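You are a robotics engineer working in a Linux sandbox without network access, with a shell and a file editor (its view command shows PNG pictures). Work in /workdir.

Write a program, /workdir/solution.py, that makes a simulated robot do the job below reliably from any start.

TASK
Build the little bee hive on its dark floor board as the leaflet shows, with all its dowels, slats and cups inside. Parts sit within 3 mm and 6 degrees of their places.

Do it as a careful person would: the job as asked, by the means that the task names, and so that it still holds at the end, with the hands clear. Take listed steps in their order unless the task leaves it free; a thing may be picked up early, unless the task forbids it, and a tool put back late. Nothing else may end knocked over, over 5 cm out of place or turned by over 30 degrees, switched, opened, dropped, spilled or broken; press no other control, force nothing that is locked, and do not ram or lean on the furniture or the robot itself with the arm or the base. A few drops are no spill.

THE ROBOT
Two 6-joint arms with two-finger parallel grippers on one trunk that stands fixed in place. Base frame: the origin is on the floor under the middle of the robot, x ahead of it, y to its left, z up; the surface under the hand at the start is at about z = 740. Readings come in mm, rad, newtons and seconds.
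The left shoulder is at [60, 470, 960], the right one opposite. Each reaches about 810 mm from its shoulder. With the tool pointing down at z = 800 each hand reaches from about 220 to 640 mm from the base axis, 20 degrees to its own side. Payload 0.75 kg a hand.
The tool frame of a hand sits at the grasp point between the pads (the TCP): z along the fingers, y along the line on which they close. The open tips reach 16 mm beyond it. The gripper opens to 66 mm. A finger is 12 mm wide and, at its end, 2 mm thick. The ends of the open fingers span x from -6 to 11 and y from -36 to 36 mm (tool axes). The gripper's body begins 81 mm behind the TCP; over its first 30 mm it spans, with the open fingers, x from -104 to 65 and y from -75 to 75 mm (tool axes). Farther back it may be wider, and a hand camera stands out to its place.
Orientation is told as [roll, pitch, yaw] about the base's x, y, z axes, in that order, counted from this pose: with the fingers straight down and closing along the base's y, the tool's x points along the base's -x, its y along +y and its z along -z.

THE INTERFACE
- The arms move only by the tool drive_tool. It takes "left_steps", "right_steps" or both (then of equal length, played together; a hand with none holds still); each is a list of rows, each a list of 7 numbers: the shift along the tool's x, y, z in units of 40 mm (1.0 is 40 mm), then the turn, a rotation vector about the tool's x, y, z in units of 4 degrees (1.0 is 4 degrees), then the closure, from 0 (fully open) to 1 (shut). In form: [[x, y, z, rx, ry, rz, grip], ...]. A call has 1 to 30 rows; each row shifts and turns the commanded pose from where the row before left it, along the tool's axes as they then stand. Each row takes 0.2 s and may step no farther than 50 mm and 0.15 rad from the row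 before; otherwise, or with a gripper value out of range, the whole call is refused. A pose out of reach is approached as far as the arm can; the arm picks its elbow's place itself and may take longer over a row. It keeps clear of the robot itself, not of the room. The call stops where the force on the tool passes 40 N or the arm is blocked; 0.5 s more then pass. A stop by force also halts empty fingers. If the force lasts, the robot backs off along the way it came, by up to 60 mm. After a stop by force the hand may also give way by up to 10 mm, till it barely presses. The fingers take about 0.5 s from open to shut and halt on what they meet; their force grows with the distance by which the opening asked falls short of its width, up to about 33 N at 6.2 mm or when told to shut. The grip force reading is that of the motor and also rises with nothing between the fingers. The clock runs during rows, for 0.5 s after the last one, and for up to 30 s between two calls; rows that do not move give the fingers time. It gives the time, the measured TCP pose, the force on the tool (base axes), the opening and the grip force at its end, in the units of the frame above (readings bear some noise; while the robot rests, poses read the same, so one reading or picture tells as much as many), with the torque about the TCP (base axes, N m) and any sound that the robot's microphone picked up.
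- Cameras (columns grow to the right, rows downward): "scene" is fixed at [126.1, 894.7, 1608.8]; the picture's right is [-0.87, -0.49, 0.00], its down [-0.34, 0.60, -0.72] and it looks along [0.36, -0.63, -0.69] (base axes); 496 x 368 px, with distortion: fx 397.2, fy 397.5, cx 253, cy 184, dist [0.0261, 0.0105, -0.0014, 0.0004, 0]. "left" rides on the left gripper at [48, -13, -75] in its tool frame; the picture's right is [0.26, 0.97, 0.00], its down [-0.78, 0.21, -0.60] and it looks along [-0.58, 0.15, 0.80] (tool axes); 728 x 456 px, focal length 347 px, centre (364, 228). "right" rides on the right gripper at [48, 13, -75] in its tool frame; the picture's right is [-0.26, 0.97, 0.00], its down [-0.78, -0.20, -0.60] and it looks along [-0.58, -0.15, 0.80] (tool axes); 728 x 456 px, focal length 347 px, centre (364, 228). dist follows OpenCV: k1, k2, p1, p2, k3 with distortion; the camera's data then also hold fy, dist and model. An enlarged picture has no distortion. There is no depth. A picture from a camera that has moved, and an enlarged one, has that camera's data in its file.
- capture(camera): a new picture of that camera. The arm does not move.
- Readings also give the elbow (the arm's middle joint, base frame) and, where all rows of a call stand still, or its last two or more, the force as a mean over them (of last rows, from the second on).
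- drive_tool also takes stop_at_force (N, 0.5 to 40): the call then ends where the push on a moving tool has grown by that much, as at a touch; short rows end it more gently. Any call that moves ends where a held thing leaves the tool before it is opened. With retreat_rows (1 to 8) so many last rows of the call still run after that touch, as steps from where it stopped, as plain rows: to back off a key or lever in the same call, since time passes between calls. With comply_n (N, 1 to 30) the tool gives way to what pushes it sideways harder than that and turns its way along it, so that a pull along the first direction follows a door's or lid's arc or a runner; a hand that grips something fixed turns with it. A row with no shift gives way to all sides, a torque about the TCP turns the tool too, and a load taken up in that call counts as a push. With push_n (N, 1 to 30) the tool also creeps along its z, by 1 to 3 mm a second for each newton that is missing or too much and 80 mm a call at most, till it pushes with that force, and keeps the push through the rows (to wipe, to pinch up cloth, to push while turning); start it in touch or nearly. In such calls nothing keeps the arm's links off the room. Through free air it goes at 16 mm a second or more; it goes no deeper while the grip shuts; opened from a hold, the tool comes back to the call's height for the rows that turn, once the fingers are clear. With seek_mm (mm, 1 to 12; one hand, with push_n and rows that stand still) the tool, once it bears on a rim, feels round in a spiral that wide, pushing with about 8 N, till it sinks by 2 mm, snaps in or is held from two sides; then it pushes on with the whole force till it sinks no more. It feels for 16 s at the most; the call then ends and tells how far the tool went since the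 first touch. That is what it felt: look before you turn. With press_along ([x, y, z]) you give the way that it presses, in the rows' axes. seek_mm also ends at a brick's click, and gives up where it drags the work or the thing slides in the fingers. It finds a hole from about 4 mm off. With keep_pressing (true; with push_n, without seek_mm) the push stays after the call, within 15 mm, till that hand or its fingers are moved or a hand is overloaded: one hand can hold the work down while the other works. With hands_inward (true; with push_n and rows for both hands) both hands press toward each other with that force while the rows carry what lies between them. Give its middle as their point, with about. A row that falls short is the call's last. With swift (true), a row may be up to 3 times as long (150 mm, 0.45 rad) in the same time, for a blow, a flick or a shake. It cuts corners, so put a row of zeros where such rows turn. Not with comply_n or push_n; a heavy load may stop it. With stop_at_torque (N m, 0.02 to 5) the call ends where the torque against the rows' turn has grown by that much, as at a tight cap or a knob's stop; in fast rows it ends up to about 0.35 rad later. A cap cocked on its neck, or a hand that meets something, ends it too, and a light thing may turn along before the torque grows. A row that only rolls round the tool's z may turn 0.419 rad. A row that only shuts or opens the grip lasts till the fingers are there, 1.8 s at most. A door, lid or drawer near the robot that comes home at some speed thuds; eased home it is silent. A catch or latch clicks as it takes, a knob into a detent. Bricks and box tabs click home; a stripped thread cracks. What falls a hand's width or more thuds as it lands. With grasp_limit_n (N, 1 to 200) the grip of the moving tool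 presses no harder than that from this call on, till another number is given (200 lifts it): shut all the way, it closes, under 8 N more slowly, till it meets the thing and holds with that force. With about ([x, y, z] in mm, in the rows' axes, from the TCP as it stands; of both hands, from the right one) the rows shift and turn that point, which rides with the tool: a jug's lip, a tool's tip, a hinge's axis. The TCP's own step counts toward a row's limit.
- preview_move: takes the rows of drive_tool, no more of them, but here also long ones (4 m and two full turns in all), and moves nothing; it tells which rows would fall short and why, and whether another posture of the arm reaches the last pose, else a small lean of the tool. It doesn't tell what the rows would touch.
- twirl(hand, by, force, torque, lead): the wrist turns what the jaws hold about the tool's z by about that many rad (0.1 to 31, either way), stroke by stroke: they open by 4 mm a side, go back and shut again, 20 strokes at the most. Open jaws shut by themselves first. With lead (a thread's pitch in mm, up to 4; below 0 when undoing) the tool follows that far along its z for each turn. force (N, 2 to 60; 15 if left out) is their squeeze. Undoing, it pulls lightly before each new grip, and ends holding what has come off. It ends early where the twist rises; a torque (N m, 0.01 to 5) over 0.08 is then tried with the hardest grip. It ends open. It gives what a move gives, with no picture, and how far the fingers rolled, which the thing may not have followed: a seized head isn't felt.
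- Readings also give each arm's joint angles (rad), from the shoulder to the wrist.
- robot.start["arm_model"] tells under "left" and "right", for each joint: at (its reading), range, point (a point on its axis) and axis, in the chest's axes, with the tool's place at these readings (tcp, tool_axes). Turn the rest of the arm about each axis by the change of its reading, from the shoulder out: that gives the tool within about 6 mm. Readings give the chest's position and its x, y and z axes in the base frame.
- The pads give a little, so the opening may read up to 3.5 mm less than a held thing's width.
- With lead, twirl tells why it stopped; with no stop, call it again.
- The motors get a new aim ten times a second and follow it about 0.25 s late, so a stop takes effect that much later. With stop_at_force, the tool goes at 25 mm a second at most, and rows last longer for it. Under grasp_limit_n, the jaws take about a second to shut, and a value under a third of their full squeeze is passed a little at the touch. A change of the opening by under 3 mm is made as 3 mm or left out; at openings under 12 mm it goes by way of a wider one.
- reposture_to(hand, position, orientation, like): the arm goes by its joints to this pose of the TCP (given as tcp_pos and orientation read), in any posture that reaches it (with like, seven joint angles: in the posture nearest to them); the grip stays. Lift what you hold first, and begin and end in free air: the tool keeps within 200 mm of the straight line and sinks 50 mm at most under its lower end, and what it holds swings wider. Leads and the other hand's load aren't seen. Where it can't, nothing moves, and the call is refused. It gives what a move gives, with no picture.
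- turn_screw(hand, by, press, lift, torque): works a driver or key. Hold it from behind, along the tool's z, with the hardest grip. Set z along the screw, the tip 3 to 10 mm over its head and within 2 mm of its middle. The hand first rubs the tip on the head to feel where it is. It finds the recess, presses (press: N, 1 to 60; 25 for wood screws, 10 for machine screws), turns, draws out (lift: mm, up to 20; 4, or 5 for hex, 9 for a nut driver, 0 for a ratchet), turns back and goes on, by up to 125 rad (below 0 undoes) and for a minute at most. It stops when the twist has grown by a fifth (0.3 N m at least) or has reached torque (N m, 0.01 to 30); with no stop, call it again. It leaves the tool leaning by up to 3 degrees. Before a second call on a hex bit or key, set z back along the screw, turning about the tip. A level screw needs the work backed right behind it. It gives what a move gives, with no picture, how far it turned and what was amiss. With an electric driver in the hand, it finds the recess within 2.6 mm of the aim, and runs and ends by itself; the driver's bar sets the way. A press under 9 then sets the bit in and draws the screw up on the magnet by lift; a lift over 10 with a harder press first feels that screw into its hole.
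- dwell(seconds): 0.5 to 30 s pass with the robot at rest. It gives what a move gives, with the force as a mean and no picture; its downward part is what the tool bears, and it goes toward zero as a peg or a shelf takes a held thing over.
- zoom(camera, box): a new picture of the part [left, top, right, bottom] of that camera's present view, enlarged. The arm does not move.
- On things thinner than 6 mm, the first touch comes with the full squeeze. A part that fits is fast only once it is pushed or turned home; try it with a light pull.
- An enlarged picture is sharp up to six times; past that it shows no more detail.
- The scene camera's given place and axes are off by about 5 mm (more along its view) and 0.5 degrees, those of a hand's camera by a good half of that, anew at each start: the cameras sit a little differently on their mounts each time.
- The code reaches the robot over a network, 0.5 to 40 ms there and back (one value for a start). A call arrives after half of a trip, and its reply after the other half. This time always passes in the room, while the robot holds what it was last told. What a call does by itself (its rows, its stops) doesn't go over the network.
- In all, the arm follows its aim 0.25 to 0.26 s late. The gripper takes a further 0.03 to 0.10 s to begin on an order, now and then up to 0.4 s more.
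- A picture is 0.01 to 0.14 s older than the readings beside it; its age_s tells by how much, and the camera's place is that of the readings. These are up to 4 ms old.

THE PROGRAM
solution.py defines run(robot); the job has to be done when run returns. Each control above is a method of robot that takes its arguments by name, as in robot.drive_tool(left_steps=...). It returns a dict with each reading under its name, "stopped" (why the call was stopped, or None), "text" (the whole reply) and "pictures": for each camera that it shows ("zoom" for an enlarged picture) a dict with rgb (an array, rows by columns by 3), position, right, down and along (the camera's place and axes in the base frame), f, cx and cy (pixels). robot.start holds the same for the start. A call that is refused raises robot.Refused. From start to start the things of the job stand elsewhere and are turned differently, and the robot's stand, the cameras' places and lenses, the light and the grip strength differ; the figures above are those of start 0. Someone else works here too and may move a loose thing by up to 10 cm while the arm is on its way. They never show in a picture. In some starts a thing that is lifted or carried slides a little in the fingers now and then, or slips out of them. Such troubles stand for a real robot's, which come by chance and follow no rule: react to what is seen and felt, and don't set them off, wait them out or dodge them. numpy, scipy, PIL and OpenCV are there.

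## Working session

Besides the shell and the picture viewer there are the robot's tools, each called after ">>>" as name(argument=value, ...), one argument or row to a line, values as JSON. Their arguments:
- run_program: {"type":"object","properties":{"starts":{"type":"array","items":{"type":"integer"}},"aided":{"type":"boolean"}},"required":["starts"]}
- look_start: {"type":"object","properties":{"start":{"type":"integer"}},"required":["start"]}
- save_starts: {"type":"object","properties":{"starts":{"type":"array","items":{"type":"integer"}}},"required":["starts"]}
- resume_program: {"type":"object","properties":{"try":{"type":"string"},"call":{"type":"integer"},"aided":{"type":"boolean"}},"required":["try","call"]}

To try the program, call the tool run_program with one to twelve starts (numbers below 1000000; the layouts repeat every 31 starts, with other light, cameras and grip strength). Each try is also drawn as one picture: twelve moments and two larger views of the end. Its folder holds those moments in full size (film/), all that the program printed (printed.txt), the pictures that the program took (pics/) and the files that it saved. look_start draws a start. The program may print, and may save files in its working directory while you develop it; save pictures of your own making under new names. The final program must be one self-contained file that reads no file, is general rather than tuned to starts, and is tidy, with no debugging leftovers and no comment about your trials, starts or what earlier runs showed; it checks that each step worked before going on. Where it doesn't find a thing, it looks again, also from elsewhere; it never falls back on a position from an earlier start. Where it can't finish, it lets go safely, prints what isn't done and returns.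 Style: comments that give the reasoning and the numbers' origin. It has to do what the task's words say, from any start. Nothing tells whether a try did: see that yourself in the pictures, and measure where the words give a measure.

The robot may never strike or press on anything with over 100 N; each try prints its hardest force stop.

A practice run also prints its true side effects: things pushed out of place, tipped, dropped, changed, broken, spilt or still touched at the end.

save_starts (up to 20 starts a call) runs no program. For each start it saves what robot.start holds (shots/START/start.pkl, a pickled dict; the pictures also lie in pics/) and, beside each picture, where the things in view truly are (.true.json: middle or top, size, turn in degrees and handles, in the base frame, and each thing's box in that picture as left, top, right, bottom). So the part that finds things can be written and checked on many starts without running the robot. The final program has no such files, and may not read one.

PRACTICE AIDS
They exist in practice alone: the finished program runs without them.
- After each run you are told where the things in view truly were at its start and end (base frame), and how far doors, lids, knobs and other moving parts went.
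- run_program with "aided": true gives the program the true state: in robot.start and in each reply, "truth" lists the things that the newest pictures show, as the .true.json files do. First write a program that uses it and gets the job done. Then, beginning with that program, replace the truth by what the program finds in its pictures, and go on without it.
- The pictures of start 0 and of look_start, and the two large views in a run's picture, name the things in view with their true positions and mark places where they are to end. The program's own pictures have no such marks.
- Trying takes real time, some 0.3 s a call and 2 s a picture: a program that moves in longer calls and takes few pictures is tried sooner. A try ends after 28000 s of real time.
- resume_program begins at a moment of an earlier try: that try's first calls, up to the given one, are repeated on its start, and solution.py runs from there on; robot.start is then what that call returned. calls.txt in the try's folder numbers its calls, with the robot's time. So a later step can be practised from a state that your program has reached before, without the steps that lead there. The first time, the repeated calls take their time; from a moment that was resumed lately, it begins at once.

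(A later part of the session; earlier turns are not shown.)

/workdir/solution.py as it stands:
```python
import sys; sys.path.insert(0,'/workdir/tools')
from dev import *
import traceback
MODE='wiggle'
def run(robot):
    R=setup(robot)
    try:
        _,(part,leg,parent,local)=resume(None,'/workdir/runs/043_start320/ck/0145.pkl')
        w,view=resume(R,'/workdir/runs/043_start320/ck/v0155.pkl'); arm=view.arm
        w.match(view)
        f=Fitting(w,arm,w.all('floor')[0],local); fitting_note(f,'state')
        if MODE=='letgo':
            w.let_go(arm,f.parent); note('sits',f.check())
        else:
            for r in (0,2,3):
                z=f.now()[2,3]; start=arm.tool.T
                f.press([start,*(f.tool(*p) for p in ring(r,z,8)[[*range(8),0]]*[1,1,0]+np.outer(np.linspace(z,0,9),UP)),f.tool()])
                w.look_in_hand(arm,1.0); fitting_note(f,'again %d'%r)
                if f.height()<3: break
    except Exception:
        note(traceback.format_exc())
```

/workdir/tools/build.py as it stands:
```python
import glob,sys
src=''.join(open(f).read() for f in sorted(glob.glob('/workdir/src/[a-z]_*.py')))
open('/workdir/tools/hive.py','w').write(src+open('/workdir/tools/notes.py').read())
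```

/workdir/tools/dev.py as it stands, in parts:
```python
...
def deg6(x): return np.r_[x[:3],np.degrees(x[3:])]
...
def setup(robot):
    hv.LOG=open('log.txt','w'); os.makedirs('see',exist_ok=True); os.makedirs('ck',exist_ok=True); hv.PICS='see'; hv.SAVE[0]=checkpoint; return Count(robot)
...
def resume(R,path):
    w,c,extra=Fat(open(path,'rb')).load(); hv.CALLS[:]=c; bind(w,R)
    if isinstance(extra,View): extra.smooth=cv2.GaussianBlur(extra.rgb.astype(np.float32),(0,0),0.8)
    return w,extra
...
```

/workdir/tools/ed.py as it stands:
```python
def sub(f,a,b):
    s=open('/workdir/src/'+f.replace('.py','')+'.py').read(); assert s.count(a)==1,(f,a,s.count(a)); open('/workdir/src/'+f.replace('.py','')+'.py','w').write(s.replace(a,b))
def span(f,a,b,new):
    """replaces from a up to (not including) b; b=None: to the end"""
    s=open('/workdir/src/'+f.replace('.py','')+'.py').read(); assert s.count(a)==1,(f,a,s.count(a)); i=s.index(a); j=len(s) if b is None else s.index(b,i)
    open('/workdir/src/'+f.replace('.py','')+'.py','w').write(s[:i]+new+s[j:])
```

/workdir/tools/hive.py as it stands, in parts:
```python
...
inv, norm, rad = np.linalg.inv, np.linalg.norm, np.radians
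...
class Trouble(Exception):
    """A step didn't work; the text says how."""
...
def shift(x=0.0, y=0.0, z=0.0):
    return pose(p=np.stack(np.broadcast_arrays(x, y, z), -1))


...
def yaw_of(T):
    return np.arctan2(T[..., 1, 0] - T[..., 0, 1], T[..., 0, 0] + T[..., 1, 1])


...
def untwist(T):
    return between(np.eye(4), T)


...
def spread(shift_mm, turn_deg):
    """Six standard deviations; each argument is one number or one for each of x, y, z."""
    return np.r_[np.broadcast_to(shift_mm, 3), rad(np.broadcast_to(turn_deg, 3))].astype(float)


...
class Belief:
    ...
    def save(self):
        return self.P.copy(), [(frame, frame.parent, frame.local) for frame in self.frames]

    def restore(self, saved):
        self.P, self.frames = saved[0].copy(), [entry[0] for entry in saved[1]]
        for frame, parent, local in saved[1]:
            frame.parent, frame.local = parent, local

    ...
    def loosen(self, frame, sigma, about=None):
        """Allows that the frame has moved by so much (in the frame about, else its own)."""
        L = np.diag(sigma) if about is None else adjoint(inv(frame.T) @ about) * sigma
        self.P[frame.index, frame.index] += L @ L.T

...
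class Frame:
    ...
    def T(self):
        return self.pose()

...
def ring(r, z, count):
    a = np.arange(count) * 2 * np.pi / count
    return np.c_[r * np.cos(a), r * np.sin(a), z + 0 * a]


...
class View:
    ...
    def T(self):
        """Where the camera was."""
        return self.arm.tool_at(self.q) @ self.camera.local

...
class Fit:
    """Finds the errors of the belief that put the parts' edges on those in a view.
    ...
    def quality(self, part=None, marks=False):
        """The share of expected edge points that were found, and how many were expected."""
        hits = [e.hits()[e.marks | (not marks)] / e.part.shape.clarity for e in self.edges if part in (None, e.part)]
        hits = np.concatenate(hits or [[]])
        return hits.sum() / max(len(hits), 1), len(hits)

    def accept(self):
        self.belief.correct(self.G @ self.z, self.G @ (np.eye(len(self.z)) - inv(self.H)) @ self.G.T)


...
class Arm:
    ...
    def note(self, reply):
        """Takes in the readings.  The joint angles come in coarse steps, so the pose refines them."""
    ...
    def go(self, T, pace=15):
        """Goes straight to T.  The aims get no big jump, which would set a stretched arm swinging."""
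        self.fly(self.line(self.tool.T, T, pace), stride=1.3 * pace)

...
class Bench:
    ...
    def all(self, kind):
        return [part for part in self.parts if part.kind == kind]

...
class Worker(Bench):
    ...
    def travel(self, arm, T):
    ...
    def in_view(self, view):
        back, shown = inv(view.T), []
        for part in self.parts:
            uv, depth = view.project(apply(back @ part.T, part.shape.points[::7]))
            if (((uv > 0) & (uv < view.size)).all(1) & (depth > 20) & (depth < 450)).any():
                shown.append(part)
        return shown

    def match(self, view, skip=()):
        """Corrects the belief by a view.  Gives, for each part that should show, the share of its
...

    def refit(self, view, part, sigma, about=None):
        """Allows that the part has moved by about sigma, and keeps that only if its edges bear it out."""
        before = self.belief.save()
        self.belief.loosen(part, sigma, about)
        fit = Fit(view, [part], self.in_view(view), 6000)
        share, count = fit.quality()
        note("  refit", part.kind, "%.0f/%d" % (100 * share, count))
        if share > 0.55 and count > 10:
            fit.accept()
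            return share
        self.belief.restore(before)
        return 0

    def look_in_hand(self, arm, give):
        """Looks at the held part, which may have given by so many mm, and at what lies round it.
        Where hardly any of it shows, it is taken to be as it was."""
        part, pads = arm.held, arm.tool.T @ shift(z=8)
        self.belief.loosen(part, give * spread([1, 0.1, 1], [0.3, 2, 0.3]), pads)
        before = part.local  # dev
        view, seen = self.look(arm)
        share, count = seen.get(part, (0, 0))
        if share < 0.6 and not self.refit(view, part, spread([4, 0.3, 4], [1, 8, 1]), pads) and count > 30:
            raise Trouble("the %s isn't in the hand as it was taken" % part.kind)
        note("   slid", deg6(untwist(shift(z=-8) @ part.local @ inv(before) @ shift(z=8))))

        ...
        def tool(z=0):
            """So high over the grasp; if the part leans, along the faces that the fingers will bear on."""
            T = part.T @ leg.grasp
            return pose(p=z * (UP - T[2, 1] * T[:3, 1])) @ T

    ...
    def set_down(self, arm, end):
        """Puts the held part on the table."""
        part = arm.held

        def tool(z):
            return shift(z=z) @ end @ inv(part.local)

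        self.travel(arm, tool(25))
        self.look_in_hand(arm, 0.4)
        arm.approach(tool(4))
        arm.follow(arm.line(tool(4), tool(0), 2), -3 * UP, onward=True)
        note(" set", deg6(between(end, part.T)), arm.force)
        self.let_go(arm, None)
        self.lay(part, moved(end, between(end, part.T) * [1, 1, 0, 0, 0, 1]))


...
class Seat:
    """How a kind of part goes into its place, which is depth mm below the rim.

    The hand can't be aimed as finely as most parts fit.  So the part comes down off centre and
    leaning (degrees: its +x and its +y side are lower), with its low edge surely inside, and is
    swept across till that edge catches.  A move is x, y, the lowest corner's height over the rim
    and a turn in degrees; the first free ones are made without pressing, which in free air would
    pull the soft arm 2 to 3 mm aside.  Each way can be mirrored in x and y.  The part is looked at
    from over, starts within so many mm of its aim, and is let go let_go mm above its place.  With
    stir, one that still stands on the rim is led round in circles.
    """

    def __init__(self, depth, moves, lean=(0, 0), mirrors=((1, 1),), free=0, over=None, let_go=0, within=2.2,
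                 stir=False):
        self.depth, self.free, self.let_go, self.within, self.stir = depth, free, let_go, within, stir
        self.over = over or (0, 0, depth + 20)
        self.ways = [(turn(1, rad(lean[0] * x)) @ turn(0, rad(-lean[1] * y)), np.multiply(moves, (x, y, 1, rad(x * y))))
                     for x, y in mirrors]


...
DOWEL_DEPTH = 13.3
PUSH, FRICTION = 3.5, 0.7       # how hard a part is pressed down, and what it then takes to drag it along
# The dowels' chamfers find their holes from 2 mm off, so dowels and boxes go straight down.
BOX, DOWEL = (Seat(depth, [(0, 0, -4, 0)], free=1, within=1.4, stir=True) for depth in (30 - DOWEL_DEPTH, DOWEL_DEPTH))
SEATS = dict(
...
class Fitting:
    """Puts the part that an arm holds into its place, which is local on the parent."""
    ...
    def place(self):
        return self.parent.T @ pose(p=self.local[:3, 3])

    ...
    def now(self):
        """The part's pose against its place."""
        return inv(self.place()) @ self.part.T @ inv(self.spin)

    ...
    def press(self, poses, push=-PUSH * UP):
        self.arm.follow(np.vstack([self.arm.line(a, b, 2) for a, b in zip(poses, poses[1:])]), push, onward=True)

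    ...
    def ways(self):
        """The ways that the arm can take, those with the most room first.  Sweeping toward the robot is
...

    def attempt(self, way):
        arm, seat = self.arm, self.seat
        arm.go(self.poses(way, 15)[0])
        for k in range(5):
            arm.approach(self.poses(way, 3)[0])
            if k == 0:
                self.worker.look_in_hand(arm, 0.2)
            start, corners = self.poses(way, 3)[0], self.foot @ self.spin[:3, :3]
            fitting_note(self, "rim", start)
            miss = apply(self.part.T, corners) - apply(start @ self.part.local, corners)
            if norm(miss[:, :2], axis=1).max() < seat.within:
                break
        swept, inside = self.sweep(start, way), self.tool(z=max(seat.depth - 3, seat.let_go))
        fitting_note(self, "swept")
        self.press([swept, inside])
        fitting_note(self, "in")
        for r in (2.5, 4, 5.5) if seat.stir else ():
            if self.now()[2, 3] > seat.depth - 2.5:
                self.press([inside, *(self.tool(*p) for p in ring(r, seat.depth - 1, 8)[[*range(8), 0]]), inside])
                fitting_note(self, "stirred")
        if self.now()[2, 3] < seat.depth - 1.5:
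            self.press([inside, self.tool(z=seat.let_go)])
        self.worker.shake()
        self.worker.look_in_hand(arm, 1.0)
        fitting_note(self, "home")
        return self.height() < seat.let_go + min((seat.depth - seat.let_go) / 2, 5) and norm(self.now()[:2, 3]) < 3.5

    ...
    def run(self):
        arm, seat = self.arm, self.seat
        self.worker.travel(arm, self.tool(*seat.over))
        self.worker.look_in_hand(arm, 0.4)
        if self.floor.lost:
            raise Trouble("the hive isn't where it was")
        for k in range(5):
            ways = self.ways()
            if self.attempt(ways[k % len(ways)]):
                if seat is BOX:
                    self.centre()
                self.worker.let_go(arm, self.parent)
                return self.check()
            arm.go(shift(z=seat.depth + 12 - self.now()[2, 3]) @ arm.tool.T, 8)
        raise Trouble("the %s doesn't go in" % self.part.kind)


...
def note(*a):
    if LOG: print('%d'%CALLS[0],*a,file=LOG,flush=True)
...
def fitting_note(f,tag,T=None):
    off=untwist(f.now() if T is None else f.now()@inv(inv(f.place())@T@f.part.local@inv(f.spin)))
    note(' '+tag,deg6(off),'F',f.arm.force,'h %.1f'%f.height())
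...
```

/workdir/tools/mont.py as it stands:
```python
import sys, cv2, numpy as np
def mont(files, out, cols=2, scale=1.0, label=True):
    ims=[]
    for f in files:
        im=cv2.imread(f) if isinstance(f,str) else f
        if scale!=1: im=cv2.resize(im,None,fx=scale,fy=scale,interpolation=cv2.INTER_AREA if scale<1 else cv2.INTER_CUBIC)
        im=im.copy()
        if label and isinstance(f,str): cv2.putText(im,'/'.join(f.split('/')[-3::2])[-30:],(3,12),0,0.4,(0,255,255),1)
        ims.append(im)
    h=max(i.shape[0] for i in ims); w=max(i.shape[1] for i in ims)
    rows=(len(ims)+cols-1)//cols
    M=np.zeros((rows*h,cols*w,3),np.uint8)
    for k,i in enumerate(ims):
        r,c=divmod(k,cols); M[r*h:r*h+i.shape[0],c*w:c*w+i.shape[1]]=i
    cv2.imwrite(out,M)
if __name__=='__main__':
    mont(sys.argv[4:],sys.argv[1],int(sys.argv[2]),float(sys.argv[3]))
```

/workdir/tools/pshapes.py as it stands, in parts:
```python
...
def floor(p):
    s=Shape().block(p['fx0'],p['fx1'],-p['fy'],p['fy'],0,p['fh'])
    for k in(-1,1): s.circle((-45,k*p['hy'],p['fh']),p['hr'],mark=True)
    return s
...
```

View /workdir/view/a.png

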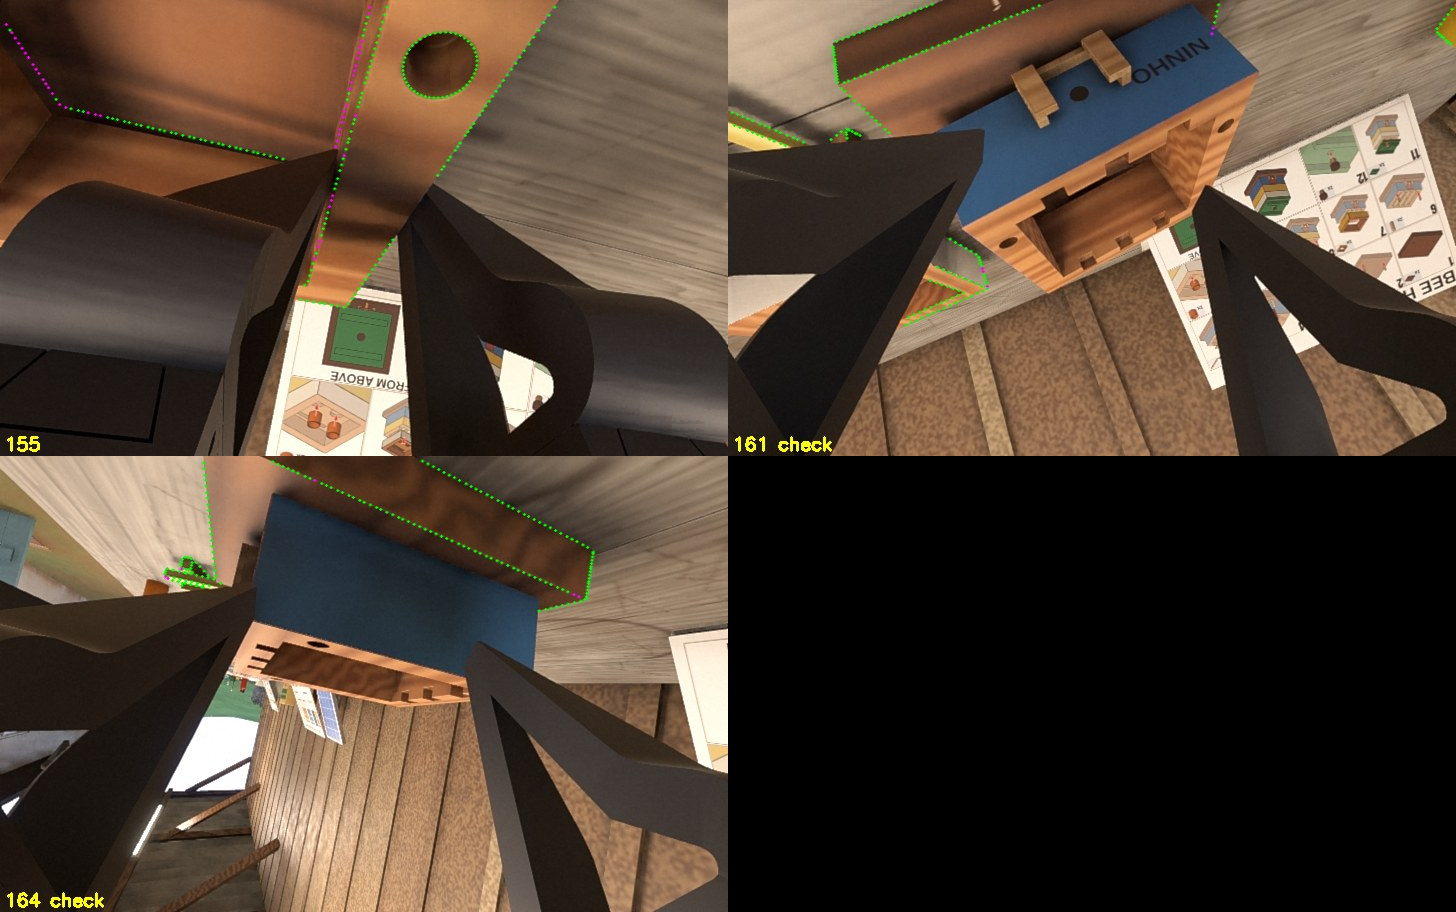

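```bash
cd /workdir; cat tools/ed.py; python3 - <<'E'
import sys; sys.path.insert(0,'/workdir/tools')
from ed import *
sub('i_skills','''    def refit(self, view, part, sigma, about=None):
        """Allows that the part has moved by about sigma, and keeps that only if its edges bear it out."""''',
'''    def refit(self, view, part, sigma, about=None, points=0):
        """Allows that the part has moved by about sigma, and keeps that only if its edges bear it out,
        with more than so many points."""''')
sub('i_skills','''        if share > 0.55 and count > 10:
            fit.accept()''','''        if share > 0.55 and count > 10 and share * count > points:
            fit.accept()''')
sub('i_skills','''        """Looks at the held part, which may have given by so many mm, and at what lies round it.
        Where hardly any of it shows, it is taken to be as it was."""''',
'''        """Looks at the held part, which may have given by so many mm, and at what lies round it; tells
        whether the part is where it is then believed to be.  Against a ground of its own colour a false
        pose can fit as well as the true one, so a slide has to fit clearly better, and a turn more so."""''')
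sub('i_skills','''        if share < 0.6 and not self.refit(view, part, spread([4, 0.3, 4], [1, 8, 1]), pads) and count > 30:
            raise Trouble("the %s isn't in the hand as it was taken" % part.kind)
''','''        if share < 0.6:
            for pitch, gain in ((1, 1.3), (8, 1.45), (20, 1.6)):
                if self.refit(view, part, spread([4, 0.3, 4], [1, pitch, 1]), pads, gain * share * count):
                    break
            else:
                if share < 0.45 and count > 30:
                    raise Trouble("the %s isn't in the hand as it was taken" % part.kind)
''')
E
python3 tools/build.py
cat > /tmp/null.py <<'E'
import sys,glob; sys.path.insert(0,'/workdir/tools')
from dev import *
for run in sys.argv[1:]:
  for f in sorted(glob.glob('/workdir/runs/%s/ck/v*.pkl'%run)):
    w,view=resume(None,f); arm=view.arm
    if not arm.held: continue
    part=arm.held; pads=arm.tool.T@shift(z=8); before=part.local
    seen=w.match(view); s0,c0=seen.get(part,(0,0)); mid=part.local; txt=''; sv=w.belief.save()
    if s0>0.7 and part.kind!='dowel': continue
    for pitch in (1,8,20):
        w.belief.restore(sv)
        w.belief.loosen(part,spread([4,0.3,4],[1,pitch,1]),pads)
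        fit=Fit(view,[part],w.in_view(view),6000); s1,c1=fit.quality(); fit.accept()
        d=deg6(untwist(shift(z=-8)@part.local@inv(mid)@shift(z=8)))
        txt+=' | %.0f/%d x%.2f %.1f %.1f %.1f'%(100*s1,c1,s1*c1/max(s0*c0,1),d[0],d[2],d[4])
    print(run[4:],f[-8:-4],part.kind,arm.hand[0],'%.0f/%d'%(100*s0,c0),txt,flush=True)
E
(python3 /tmp/null.py 043_start316 043_start314 > /tmp/null1.txt &  python3 /tmp/null.py 043_start312 043_start320 > /tmp/null2.txt; wait); cat /tmp/null1.txt /tmp/null2.txt | grep -v dowel; echo; cat /tmp/null1.txt /tmp/null2.txt | grep dowel | grep -E "x1\.[2-9]|x[2-9]" | head -30
```

```text
def sub(f,a,b):
    s=open('/workdir/src/'+f.replace('.py','')+'.py').read(); assert s.count(a)==1,(f,a,s.count(a)); open('/workdir/src/'+f.replace('.py','')+'.py','w').write(s.replace(a,b))
def span(f,a,b,new):
    """replaces from a up to (not including) b; b=None: to the end"""
    s=open('/workdir/src/'+f.replace('.py','')+'.py').read(); assert s.count(a)==1,(f,a,s.count(a)); i=s.index(a); j=len(s) if b is None else s.index(b,i)
    open('/workdir/src/'+f.replace('.py','')+'.py','w').write(s[:i]+new+s[j:])
start316 0134 nest l 52/181  | 90/186 x1.80 0.1 1.2 -2.5 | 90/188 x1.81 0.1 1.3 -2.6 | 90/185 x1.79 0.2 1.3 -2.6
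start314 0645 lid r 35/223  | 77/237 x2.31 1.6 5.1 -0.5 | 77/237 x2.32 1.7 5.1 -0.6 | 76/238 x2.30 1.6 5.0 -0.5
start320 0131 nest l 47/209  | 91/210 x1.93 1.0 4.5 -1.0 | 91/210 x1.93 1.1 4.5 -1.0 | 91/210 x1.93 1.1 4.5 -1.0
start320 0147 nest l 53/222  | 85/231 x1.67 1.0 2.1 1.9 | 85/230 x1.67 1.0 2.1 2.0 | 85/231 x1.67 1.0 2.1 2.0
start320 0557 brood l 59/170  | 82/160 x1.31 1.8 -2.0 0.5 | 77/157 x1.22 1.5 -1.6 0.4 | 80/158 x1.26 1.8 -2.0 0.5
start320 0561 brood l 33/175  | 38/204 x1.34 2.0 3.7 1.5 | 65/67 x0.74 0.5 0.4 8.1 | 67/98 x1.13 0.5 -0.1 5.1
start320 0569 brood l 42/92  | 34/150 x1.33 0.9 7.6 -2.1 | 27/177 x1.23 6.3 5.8 1.0 | 33/252 x2.15 -7.0 0.7 -18.6
start320 0572 brood l 47/63  | 32/169 x1.83 -4.7 11.9 -5.2 | 34/151 x1.71 -3.9 9.6 -5.7 | 33/163 x1.77 2.1 2.1 -6.0
start320 0574 brood l 50/64  | 32/174 x1.70 1.3 10.8 -3.6 | 28/197 x1.70 2.3 5.6 -7.2 | 28/186 x1.62 -0.4 7.2 -7.3
start320 0576 brood l 50/63  | 31/175 x1.72 4.1 8.9 -2.6 | 30/201 x1.93 1.1 1.0 -10.6 | 31/209 x2.08 -0.1 2.9 -11.1
start320 0578 brood l 49/64  | 34/149 x1.63 4.8 6.8 -1.7 | 29/203 x1.88 0.7 7.2 -8.0 | 28/250 x2.19 -2.1 1.5 -18.7
start320 0605 brood l 37/199  | 88/196 x2.34 -0.2 0.3 4.8 | 88/196 x2.33 -0.2 0.2 5.0 | 70/219 x2.06 -0.4 0.7 4.7

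start314 0084 dowel r 82/34  | 80/32 x0.92 0.2 -0.4 -0.3 | 81/34 x0.99 0.2 -0.5 -1.1 | 71/47 x1.21 0.2 -0.6 -1.3
start320 0109 dowel l 78/45  | 84/62 x1.48 0.7 -1.1 -0.1 | 83/61 x1.44 0.6 -0.9 -0.2 | 81/66 x1.53 1.7 -2.3 2.9
start320 0436 dowel l 84/52  | 80/74 x1.36 0.6 -1.0 0.0 | 81/74 x1.38 0.7 -1.0 0.5 | 82/75 x1.40 0.7 -1.1 0.4
start320 0656 dowel l 84/51  | 86/66 x1.33 0.5 -0.8 0.1 | 86/68 x1.37 0.5 -0.8 0.2 | 86/66 x1.33 0.5 -0.8 0.1
```

```bash
cd /workdir; python3 - <<'E'
import sys; sys.path.insert(0,'/workdir/tools')
from ed import *
span('i_skills','''        if share < 0.6:
            for pitch, gain''','''        note("   slid"''','''        if share < 0.6 and not any(self.refit(view, part, spread([4, 0.3, 4], [1, pitch, 1]), pads, gain * share * count)
                                   for pitch, gain in ((1, 1.3), (8, 1.5))) and share < 0.45 and count > 30:
            raise Trouble("the %s isn't in the hand as it was taken" % part.kind)
''')
sub('i_skills','''        """Looks at the held part, which may have given by so many mm, and at what lies round it; tells
        whether the part is where it is then believed to be.  Against a ground of its own colour a false
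        pose can fit as well as the true one, so a slide has to fit clearly better, and a turn more so."""''',
'''        """Looks at the held part, which may have given by so many mm, and at what lies round it.  Against
        a ground of its own colour a false pose can fit as well as the true one.  So a slide has to fit
        clearly better, and a turn more so; in doubt the part is taken to be as it was."""''')
sub('i_skills','''        """Puts the held part on the table."""''','''        """Puts the held part on the table, which rights it if it has turned in the fingers unseen."""''')
sub('i_skills','''        self.travel(arm, tool(25))
        self.look_in_hand(arm, 0.4)
''','''        self.travel(arm, tool(25))
        with contextlib.suppress(Trouble):
            self.look_in_hand(arm, 0.4)
''')
E
cat > /tmp/low.py <<'E'
import glob,re
n=0
for f in sorted(glob.glob('/workdir/runs/0[34]*/log.txt')):
    run=f.split('/')[-2]
    if int(run[:3]) not in (33,36,38,40,41,43): continue
    for l in open(f):
        if 'see inspect' in l:
            n+=1
            bad=[m for m in re.findall(r'([a-z]{2})(\d+)/(\d+)',l) if int(m[1])<45 and int(m[2])>20]
            if bad: print(run,l.split()[0],bad)
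print(n)
E
python3 /tmp/low.py | head -70
```

```text
033_start46 691 [('re', '34', '51'), ('pl', '24', '91')]
036_start25 337 [('sl', '16', '41')]
036_start25 340 [('sl', '38', '78')]
040_start207 366 [('sl', '27', '63')]
040_start208 650 [('re', '16', '133')]
040_start209 434 [('sl', '25', '52')]
040_start209 459 [('sl', '26', '53')]
040_start209 673 [('re', '23', '92')]
1228
```

```bash
cd /workdir; python3 - <<'E'
import sys; sys.path.insert(0,'/workdir/tools')
from ed import *
# --- stirring
sub('j_job','''from over, starts within so many mm of its aim, and is let go let_go mm above its place.  With
    stir, one that still stands on the rim is led round in circles.
    """''','''from over, starts within so many mm of its aim, and is let go let_go mm above its place.  With
    stir, one that still stands on the rim is led round in circles, turning to and fro by wag degrees.
    """''')
sub('j_job','''                 stir=False):
        self.depth, self.free, self.let_go, self.within, self.stir = depth, free, let_go, within, stir
        self.over = over or (0, 0, depth + 20)''','''                 stir=False, wag=0):
        self.depth, self.free, self.let_go, self.within, self.stir = depth, free, let_go, within, stir
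        self.over, self.wag = over or (0, 0, depth + 20), rad(wag)''')
sub('j_job','''# The dowels' chamfers find their holes from 2 mm off, so dowels and boxes go straight down.
BOX, DOWEL = (Seat(depth, [(0, 0, -4, 0)], free=1, within=1.4, stir=True) for depth in (30 - DOWEL_DEPTH, DOWEL_DEPTH))''',
'''# The dowels' chamfers find their holes from 2 mm off, so dowels and boxes go straight down.  With one
# dowel in, a wag of 1.5 degrees sweeps a box's other hole 3.7 mm to either side.
BOX, DOWEL = (Seat(depth, [(0, 0, -4, 0)], free=1, within=1.4, stir=True, wag=wag)
              for depth, wag in ((30 - DOWEL_DEPTH, 1.5), (DOWEL_DEPTH, 0)))''')
sub('j_job','''    def attempt(self, way):
        arm, seat = self.arm, self.seat''','''    def attempt(self, way, again):
        """Tells whether the part went in.  A box gives so far in the pads that the hand sinks even if
        one side stands on a dowel; so one that is tried again is stirred in any case."""
        arm, seat = self.arm, self.seat''')
sub('j_job','''self.worker.look_in_hand(arm, 0.2)''','''self.worker.look_in_hand(arm, 1.0 if again and seat is BOX else 0.2)''')
sub('j_job','''            if self.now()[2, 3] > seat.depth - 2.5:
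                self.press([inside, *(self.tool(*p) for p in ring(r, seat.depth - 1, 8)[[*range(8), 0]]), inside])
''','''            if self.now()[2, 3] > seat.depth - 2.5 or again and seat is BOX and r == 2.5:
                circle = [self.tool(r * np.cos(a), r * np.sin(a), seat.depth - 1, seat.wag * np.sin(2 * a))
                          for a in rad(range(0, 361, 45))]
                self.press([inside, *circle, inside])
''')
sub('j_job','''self.attempt(ways[k % len(ways)])''','''self.attempt(ways[k % len(ways)], k > 0)''')
E
python3 tools/build.py
cat > tools/x_dev.py <<'E'
import sys; sys.path.insert(0,'/workdir/tools')
from dev import *
import traceback
def run(robot):
    R=setup(robot); hv.SAVE[0]=None
    try:
        _,(part,leg,parent,local)=resume(None,'/workdir/runs/043_start320/ck/0145.pkl')
        w,view=resume(R,'/workdir/runs/043_start320/ck/v0155.pkl'); arm=view.arm
        w.match(view)
        f=Fitting(w,arm,w.all('floor')[0],local); fitting_note(f,'state'); tool=f.tool
        for bias in [(0,0,0),(0,1,.5),(1,0,.7),(-1,0,-.7),(2,0,0),(0,-2,0),(0,0,1.2),(0,0,-1.2),(-2,1.5,.5)]:
            for again in (True,False):
                f.tool=lambda x=0,y=0,z=0,yaw=0,lean=np.eye(4):tool(x+bias[0],y+bias[1],z,yaw+rad(bias[2]),lean)
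                arm.go(shift(z=f.seat.depth + 12 - f.now()[2, 3]) @ arm.tool.T, 8)
                w.look_in_hand(arm,1.0)
                ok=f.attempt(f.ways()[0],again)
                note('RESULT',bias,again,ok,'floor',f.floor.T[:2,3],'%.2f'%np.degrees(yaw_of(f.floor.T)),'inhand %.1f'%np.degrees(np.arcsin(inv(f.part.local)[2,0])))
    except Exception:
        note(traceback.format_exc())
E
cp tools/x_dev.py solution.py
```

```text
(no output)
```

>>> resume_program(
  try="043_start320",
  call=155,
)

```text
start 320: the program ran to its end; ended at 458 s after 187 calls; force stops 0; side effects: hive nest is still touched; picture: runs/045_start320/film.png
truly, at the start (base frame, mm): nest box middle [686.0, 355.0, 770.0], turned 87.0 degrees; brood box middle [603.0, 601.0, 765.0], turned -170.0 degrees; honey box middle [701.0, -116.0, 762.0], turned 3.0 degrees; hive lid middle [627.0, -368.0, 759.0], turned -124.0 degrees; hive dowel middle [393.0, 477.0, 755.0], turned 79.0 degrees; hive dowel middle [447.0, 525.0, 755.0], turned 70.0 degrees; hive dowel middle [547.0, 255.0, 755.0], turned 14.0 degrees; hive dowel middle [383.0, 391.0, 755.0], turned 72.0 degrees; hive dowel middle [556.0, 315.0, 755.0], turned 163.0 degrees; hive dowel middle [422.0, 112.0, 755.0], turned -137.0 degrees; entrance plate middle [532.0, 437.0, 765.0], turned -117.0 degrees; bamboo slat middle [504.0, -41.0, 756.0], turned -74.0 degrees; bamboo slat middle [515.0, -80.0, 756.0], turned -74.0 degrees; bamboo slat middle [527.0, -120.0, 756.0], turned -74.0 degrees; feeder cup middle [478.0, -239.0, 753.0], turned 98.0 degrees; feeder cup middle [404.0, -191.0, 753.0], turned -161.0 degrees
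truly, at the end (base frame, mm): nest box middle [589.0, 121.0, 812.0], turned -91.0 degrees; brood box middle [603.0, 601.0, 765.0], turned -170.0 degrees; honey box middle [701.0, -116.0, 762.0], turned 3.0 degrees; hive lid middle [627.0, -368.0, 759.0], turned -124.0 degrees; hive dowel middle [393.0, 477.0, 755.0], turned 79.0 degrees; hive dowel middle [447.0, 525.0, 755.0], turned 70.0 degrees; hive dowel middle [383.0, 391.0, 755.0], turned 72.0 degrees; hive dowel middle [556.0, 315.0, 755.0], turned 163.0 degrees; entrance plate middle [532.0, 437.0, 765.0], turned -117.0 degrees; bamboo slat middle [504.0, -41.0, 756.0], turned -74.0 degrees; feeder cup middle [404.0, -191.0, 753.0], turned -161.0 degrees; vent bung middle [482.0, 468.0, 754.0], turned 160.0 degrees; hive floor middle [592.0, 120.0, 755.0], turned -90.0 degrees; dowel block middle [465.0, 325.0, 749.0], turned -90.0 degrees; leaflet middle [929.0, 396.0, 873.0], turned -86.0 degrees
```

```bash
cd /workdir; grep -E "RESULT|stirred|home| in |TROU|Trace|Error" runs/045_start320/log.txt | cut -c1-130 | head -90
```

```text
166  in [-1.5  0.9 12.5  0.3  0.2  0.3] F [-3.1  1.9  1.9] h 13.3
167  stirred [-0.2  1.8 12.6  0.3  0.2  0.2] F [ 7.8 -3.8 -2.1] h 13.3
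169  home [-2.0 -1.7 10.7 -1.6  5.2 -0.1] F [-1.7  1.8  7.5] h 20.3
169 RESULT (0, 0, 0) True False floor [590.3 115.9] -0.45 inhand -30.3
178  in [-0.2  0.0 14.1 -0.2 -0.1  0.1] F [ 1.5 -1.2  0.8] h 14.5
180  home [-1.6 -0.8  7.2 -1.1  3.9  0.2] F [-0.3  3.0  4.6] h 14.2
180 RESULT (0, 0, 0) False False floor [590.3 115.9] -0.45 inhand -35.0
188  in [-2.2  2.1  8.6  0.5  0.2  0.5] F [ 3.5 -1.0 -0.7] h 9.6
189  stirred [-2.0  2.1  6.8  0.5  0.5  0.2] F [ 6.5 -3.9 -4.7] h 8.2
191  home [-0.4  0.9  0.8 -0.1 -0.1  0.5] F [1.1 1.1 1.3] h 1.0
191 RESULT (0, 1, 0.5) True True floor [590.3 115.9] -0.29 inhand -30.8
201  in [-2.1  1.6  9.3  0.4  0.3  0.4] F [ 1.2 -0.8 -1.2] h 10.4
203  home [-0.5  0.5  0.6 -0.1 -0.1  0.4] F [0.7 0.2 4.0] h 0.9
203 RESULT (0, 1, 0.5) False True floor [590.1 115.9] -0.27 inhand -30.8
212  in [ 0.4  0.5 11.7  0.1  0.2  0.9] F [1.7 0.2 1.0] h 12.1
213  stirred [-0.8  3.0  7.4  0.8  0.6  0.7] F [ 7.9 -2.9 -6.3] h 9.3
215  home [-0.8  0.8  0.5 -0.0 -0.1  0.3] F [-0.3  1.2  4.4] h 0.7
215 RESULT (1, 0, 0.7) True True floor [590.4 115.9] -0.27 inhand -32.1
224  in [ 0.4  0.4 11.9  0.2  0.2  0.8] F [ 2.2 -0.2  1.1] h 12.4
226  home [ 0.4  0.5  0.4 -0.0 -0.1  0.3] F [-0.2 -0.9  5.4] h 0.5
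226 RESULT (1, 0, 0.7) False True floor [590.0 115.9] -0.32 inhand -31.6
237  in [-1.2  1.0 14.1 -0.0  0.0 -0.6] F [ 0.8 -0.1  1.5] h 14.2
238  stirred [-0.8  0.7 13.5  0.3 -0.1 -0.9] F [ 6.8 -3.0 -2.7] h 14.1
240  home [-3.3 -0.7 10.5  0.4  6.7 -0.5] F [ 0.1 -0.1  7.6] h 21.2
240 RESULT (-1, 0, -0.7) True False floor [590.1 115.9] -0.34 inhand -39.1
247  in [-2.5  1.3  9.6  0.1  0.4 -0.6] F [ 7.6 -3.4 -5.3] h 10.3
249  home [-1.5  1.0  0.8 -0.1  0.0 -0.4] F [ 2.5 -0.4 -0.2] h 1.0
249 RESULT (-1, 0, -0.7) False True floor [590.1 115.9] -0.34 inhand -39.1
257  in [0.1 1.3 9.8 0.3 0.3 0.1] F [ 1.9 -1.9 -4.6] h 10.7
258  stirred [0.1 2.0 8.1 0.7 0.3 0.1] F [ 5.1 -3.1 -5.1] h 9.5
260  home [-0.3 -0.2  0.3  0.0 -0.1 -0.4] F [ 0.3 -0.2  2.7] h 0.5
260 RESULT (2, 0, 0) True True floor [589.6 115.9] -0.31 inhand -38.5
268  in [-0.5  2.8 10.8  0.5  0.6  0.2] F [ 1.6 -2.6 -4.8] h 12.4
270  home [ 1.1  1.2  0.1  0.0 -0.1  0.0] F [-0.4 -0.2  1.7] h 0.2
270 RESULT (2, 0, 0) False True floor [589.7 115.9] -0.35 inhand -37.8
277  in [-1.8  1.0  9.8  0.3  0.4 -0.1] F [ 1.5 -0.7 -0.5] h 10.7
278  stirred [-1.2  1.8  7.7  0.6  0.6  0.1] F [ 6.8 -2.9 -4.2] h 9.4
280  home [ 0.2  0.4  0.6  0.1 -0.1  0.2] F [2.4 1.2 0.1] h 0.9
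280 RESULT (0, -2, 0) True True floor [589.2 115.9] -0.14 inhand -37.3
287  in [ 0.3 -1.5 15.2  0.3 -0.4 -0.2] F [1.6 0.3 2.4] h 16.1
288  stirred [-1.4  1.6  8.9  0.4  0.5  0.2] F [ 7.8 -3.6 -4.8] h 10.2
290  home [-0.3  0.1  0.2  0.0 -0.1  0.0] F [-2.0  2.0  3.9] h 0.4
290 RESULT (0, -2, 0) False True floor [589.8 115.9] -0.31 inhand -36.5
298  in [-0.3  1.0 14.5 -0.0 -0.0  1.4] F [-0.5  1.1  2.9] h 14.7
299  stirred [ 0.3  2.0 13.9  0.4 -0.2  1.1] F [ 5.9 -3.7 -1.5] h 14.8
301  home [-3.7 -0.4 10.9  0.1  7.4  1.1] F [0.9 1.5 7.3] h 22.5
301 RESULT (0, 0, 1.2) True False floor [588.0 116.0] -0.41 inhand -44.8
309  in [-0.6  0.8 15.1  0.2  0.1  1.0] F [ 2.4 -1.6 -2.9] h 15.4
310  stirred [ 1.5 -0.0 13.0  0.3 -0.2  1.1] F [ 2.8 -1.1  2.1] h 13.7
312  home [-3.3 -0.3 10.4  0.6  7.0  0.9] F [2.9 0.3 6.1] h 21.6
312 RESULT (0, 0, 1.2) False False floor [588.0 116.0] -0.41 inhand -52.9
319  in [-0.9  0.5 12.8 -0.2  0.3 -0.9] F [ 4.2 -2.4 -4.6] h 13.4
320  stirred [-0.0  0.5 10.7 -0.4  0.4 -1.0] F [0.0 1.0 0.4] h 11.9
322  home [-1.5 -1.5  9.0 -2.8  3.2 -1.1] F [-1.2  2.7  5.3] h 17.4
322 RESULT (0, 0, -1.2) True False floor [588.0 116.0] -0.41 inhand -56.6
329  in [-0.9  1.7  9.8  0.1  0.4 -1.2] F [ 5.0 -4.3 -5.5] h 10.6
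331  home [-0.1  1.0 -0.0 -0.1  0.4 -0.9] F [-0.5 -1.3  2.7] h 0.6
331 RESULT (0, 0, -1.2) False True floor [588.0 116.0] -0.41 inhand -56.5
339  in [-1.8  3.6 13.7  0.3  0.2  0.4] F [ 4.1 -1.8 -3.7] h 14.4
340  stirred [-1.0  1.7 13.1  0.2 -0.1  0.5] F [ 1.8 -0.4  1.5] h 13.4
342 Traceback (most recent call last):
  File "solution.py", line 16, in run
  File "/workdir/tools/hive.py", line 2098, in attempt
  File "/workdir/tools/hive.py", line 1779, in look_in_hand
    raise Trouble("the %s isn't in the hand as it was taken" % part.kind)
hive.Trouble: the nest isn't in the hand as it was taken
```

```bash
cd /workdir && ls && wc -l src/*.py && ls runs 2>/dev/null | tail -5; ls -d */ | head -50
```

```text
final.py
old
pics
runs
shots
solution.py
src
start0
tools
view
   117 src/a_base.py
    90 src/b_belief.py
   283 src/c_shapes.py
   218 src/d_vision.py
    88 src/e_hunt.py
   338 src/f_arm.py
   194 src/g_bench.py
   304 src/h_plan.py
   322 src/i_skills.py
   407 src/j_job.py
  2361 total
043_start314
043_start316
043_start320
044_start320
045_start320
old/
pics/
runs/
shots/
src/
start0/
tools/
view/
```

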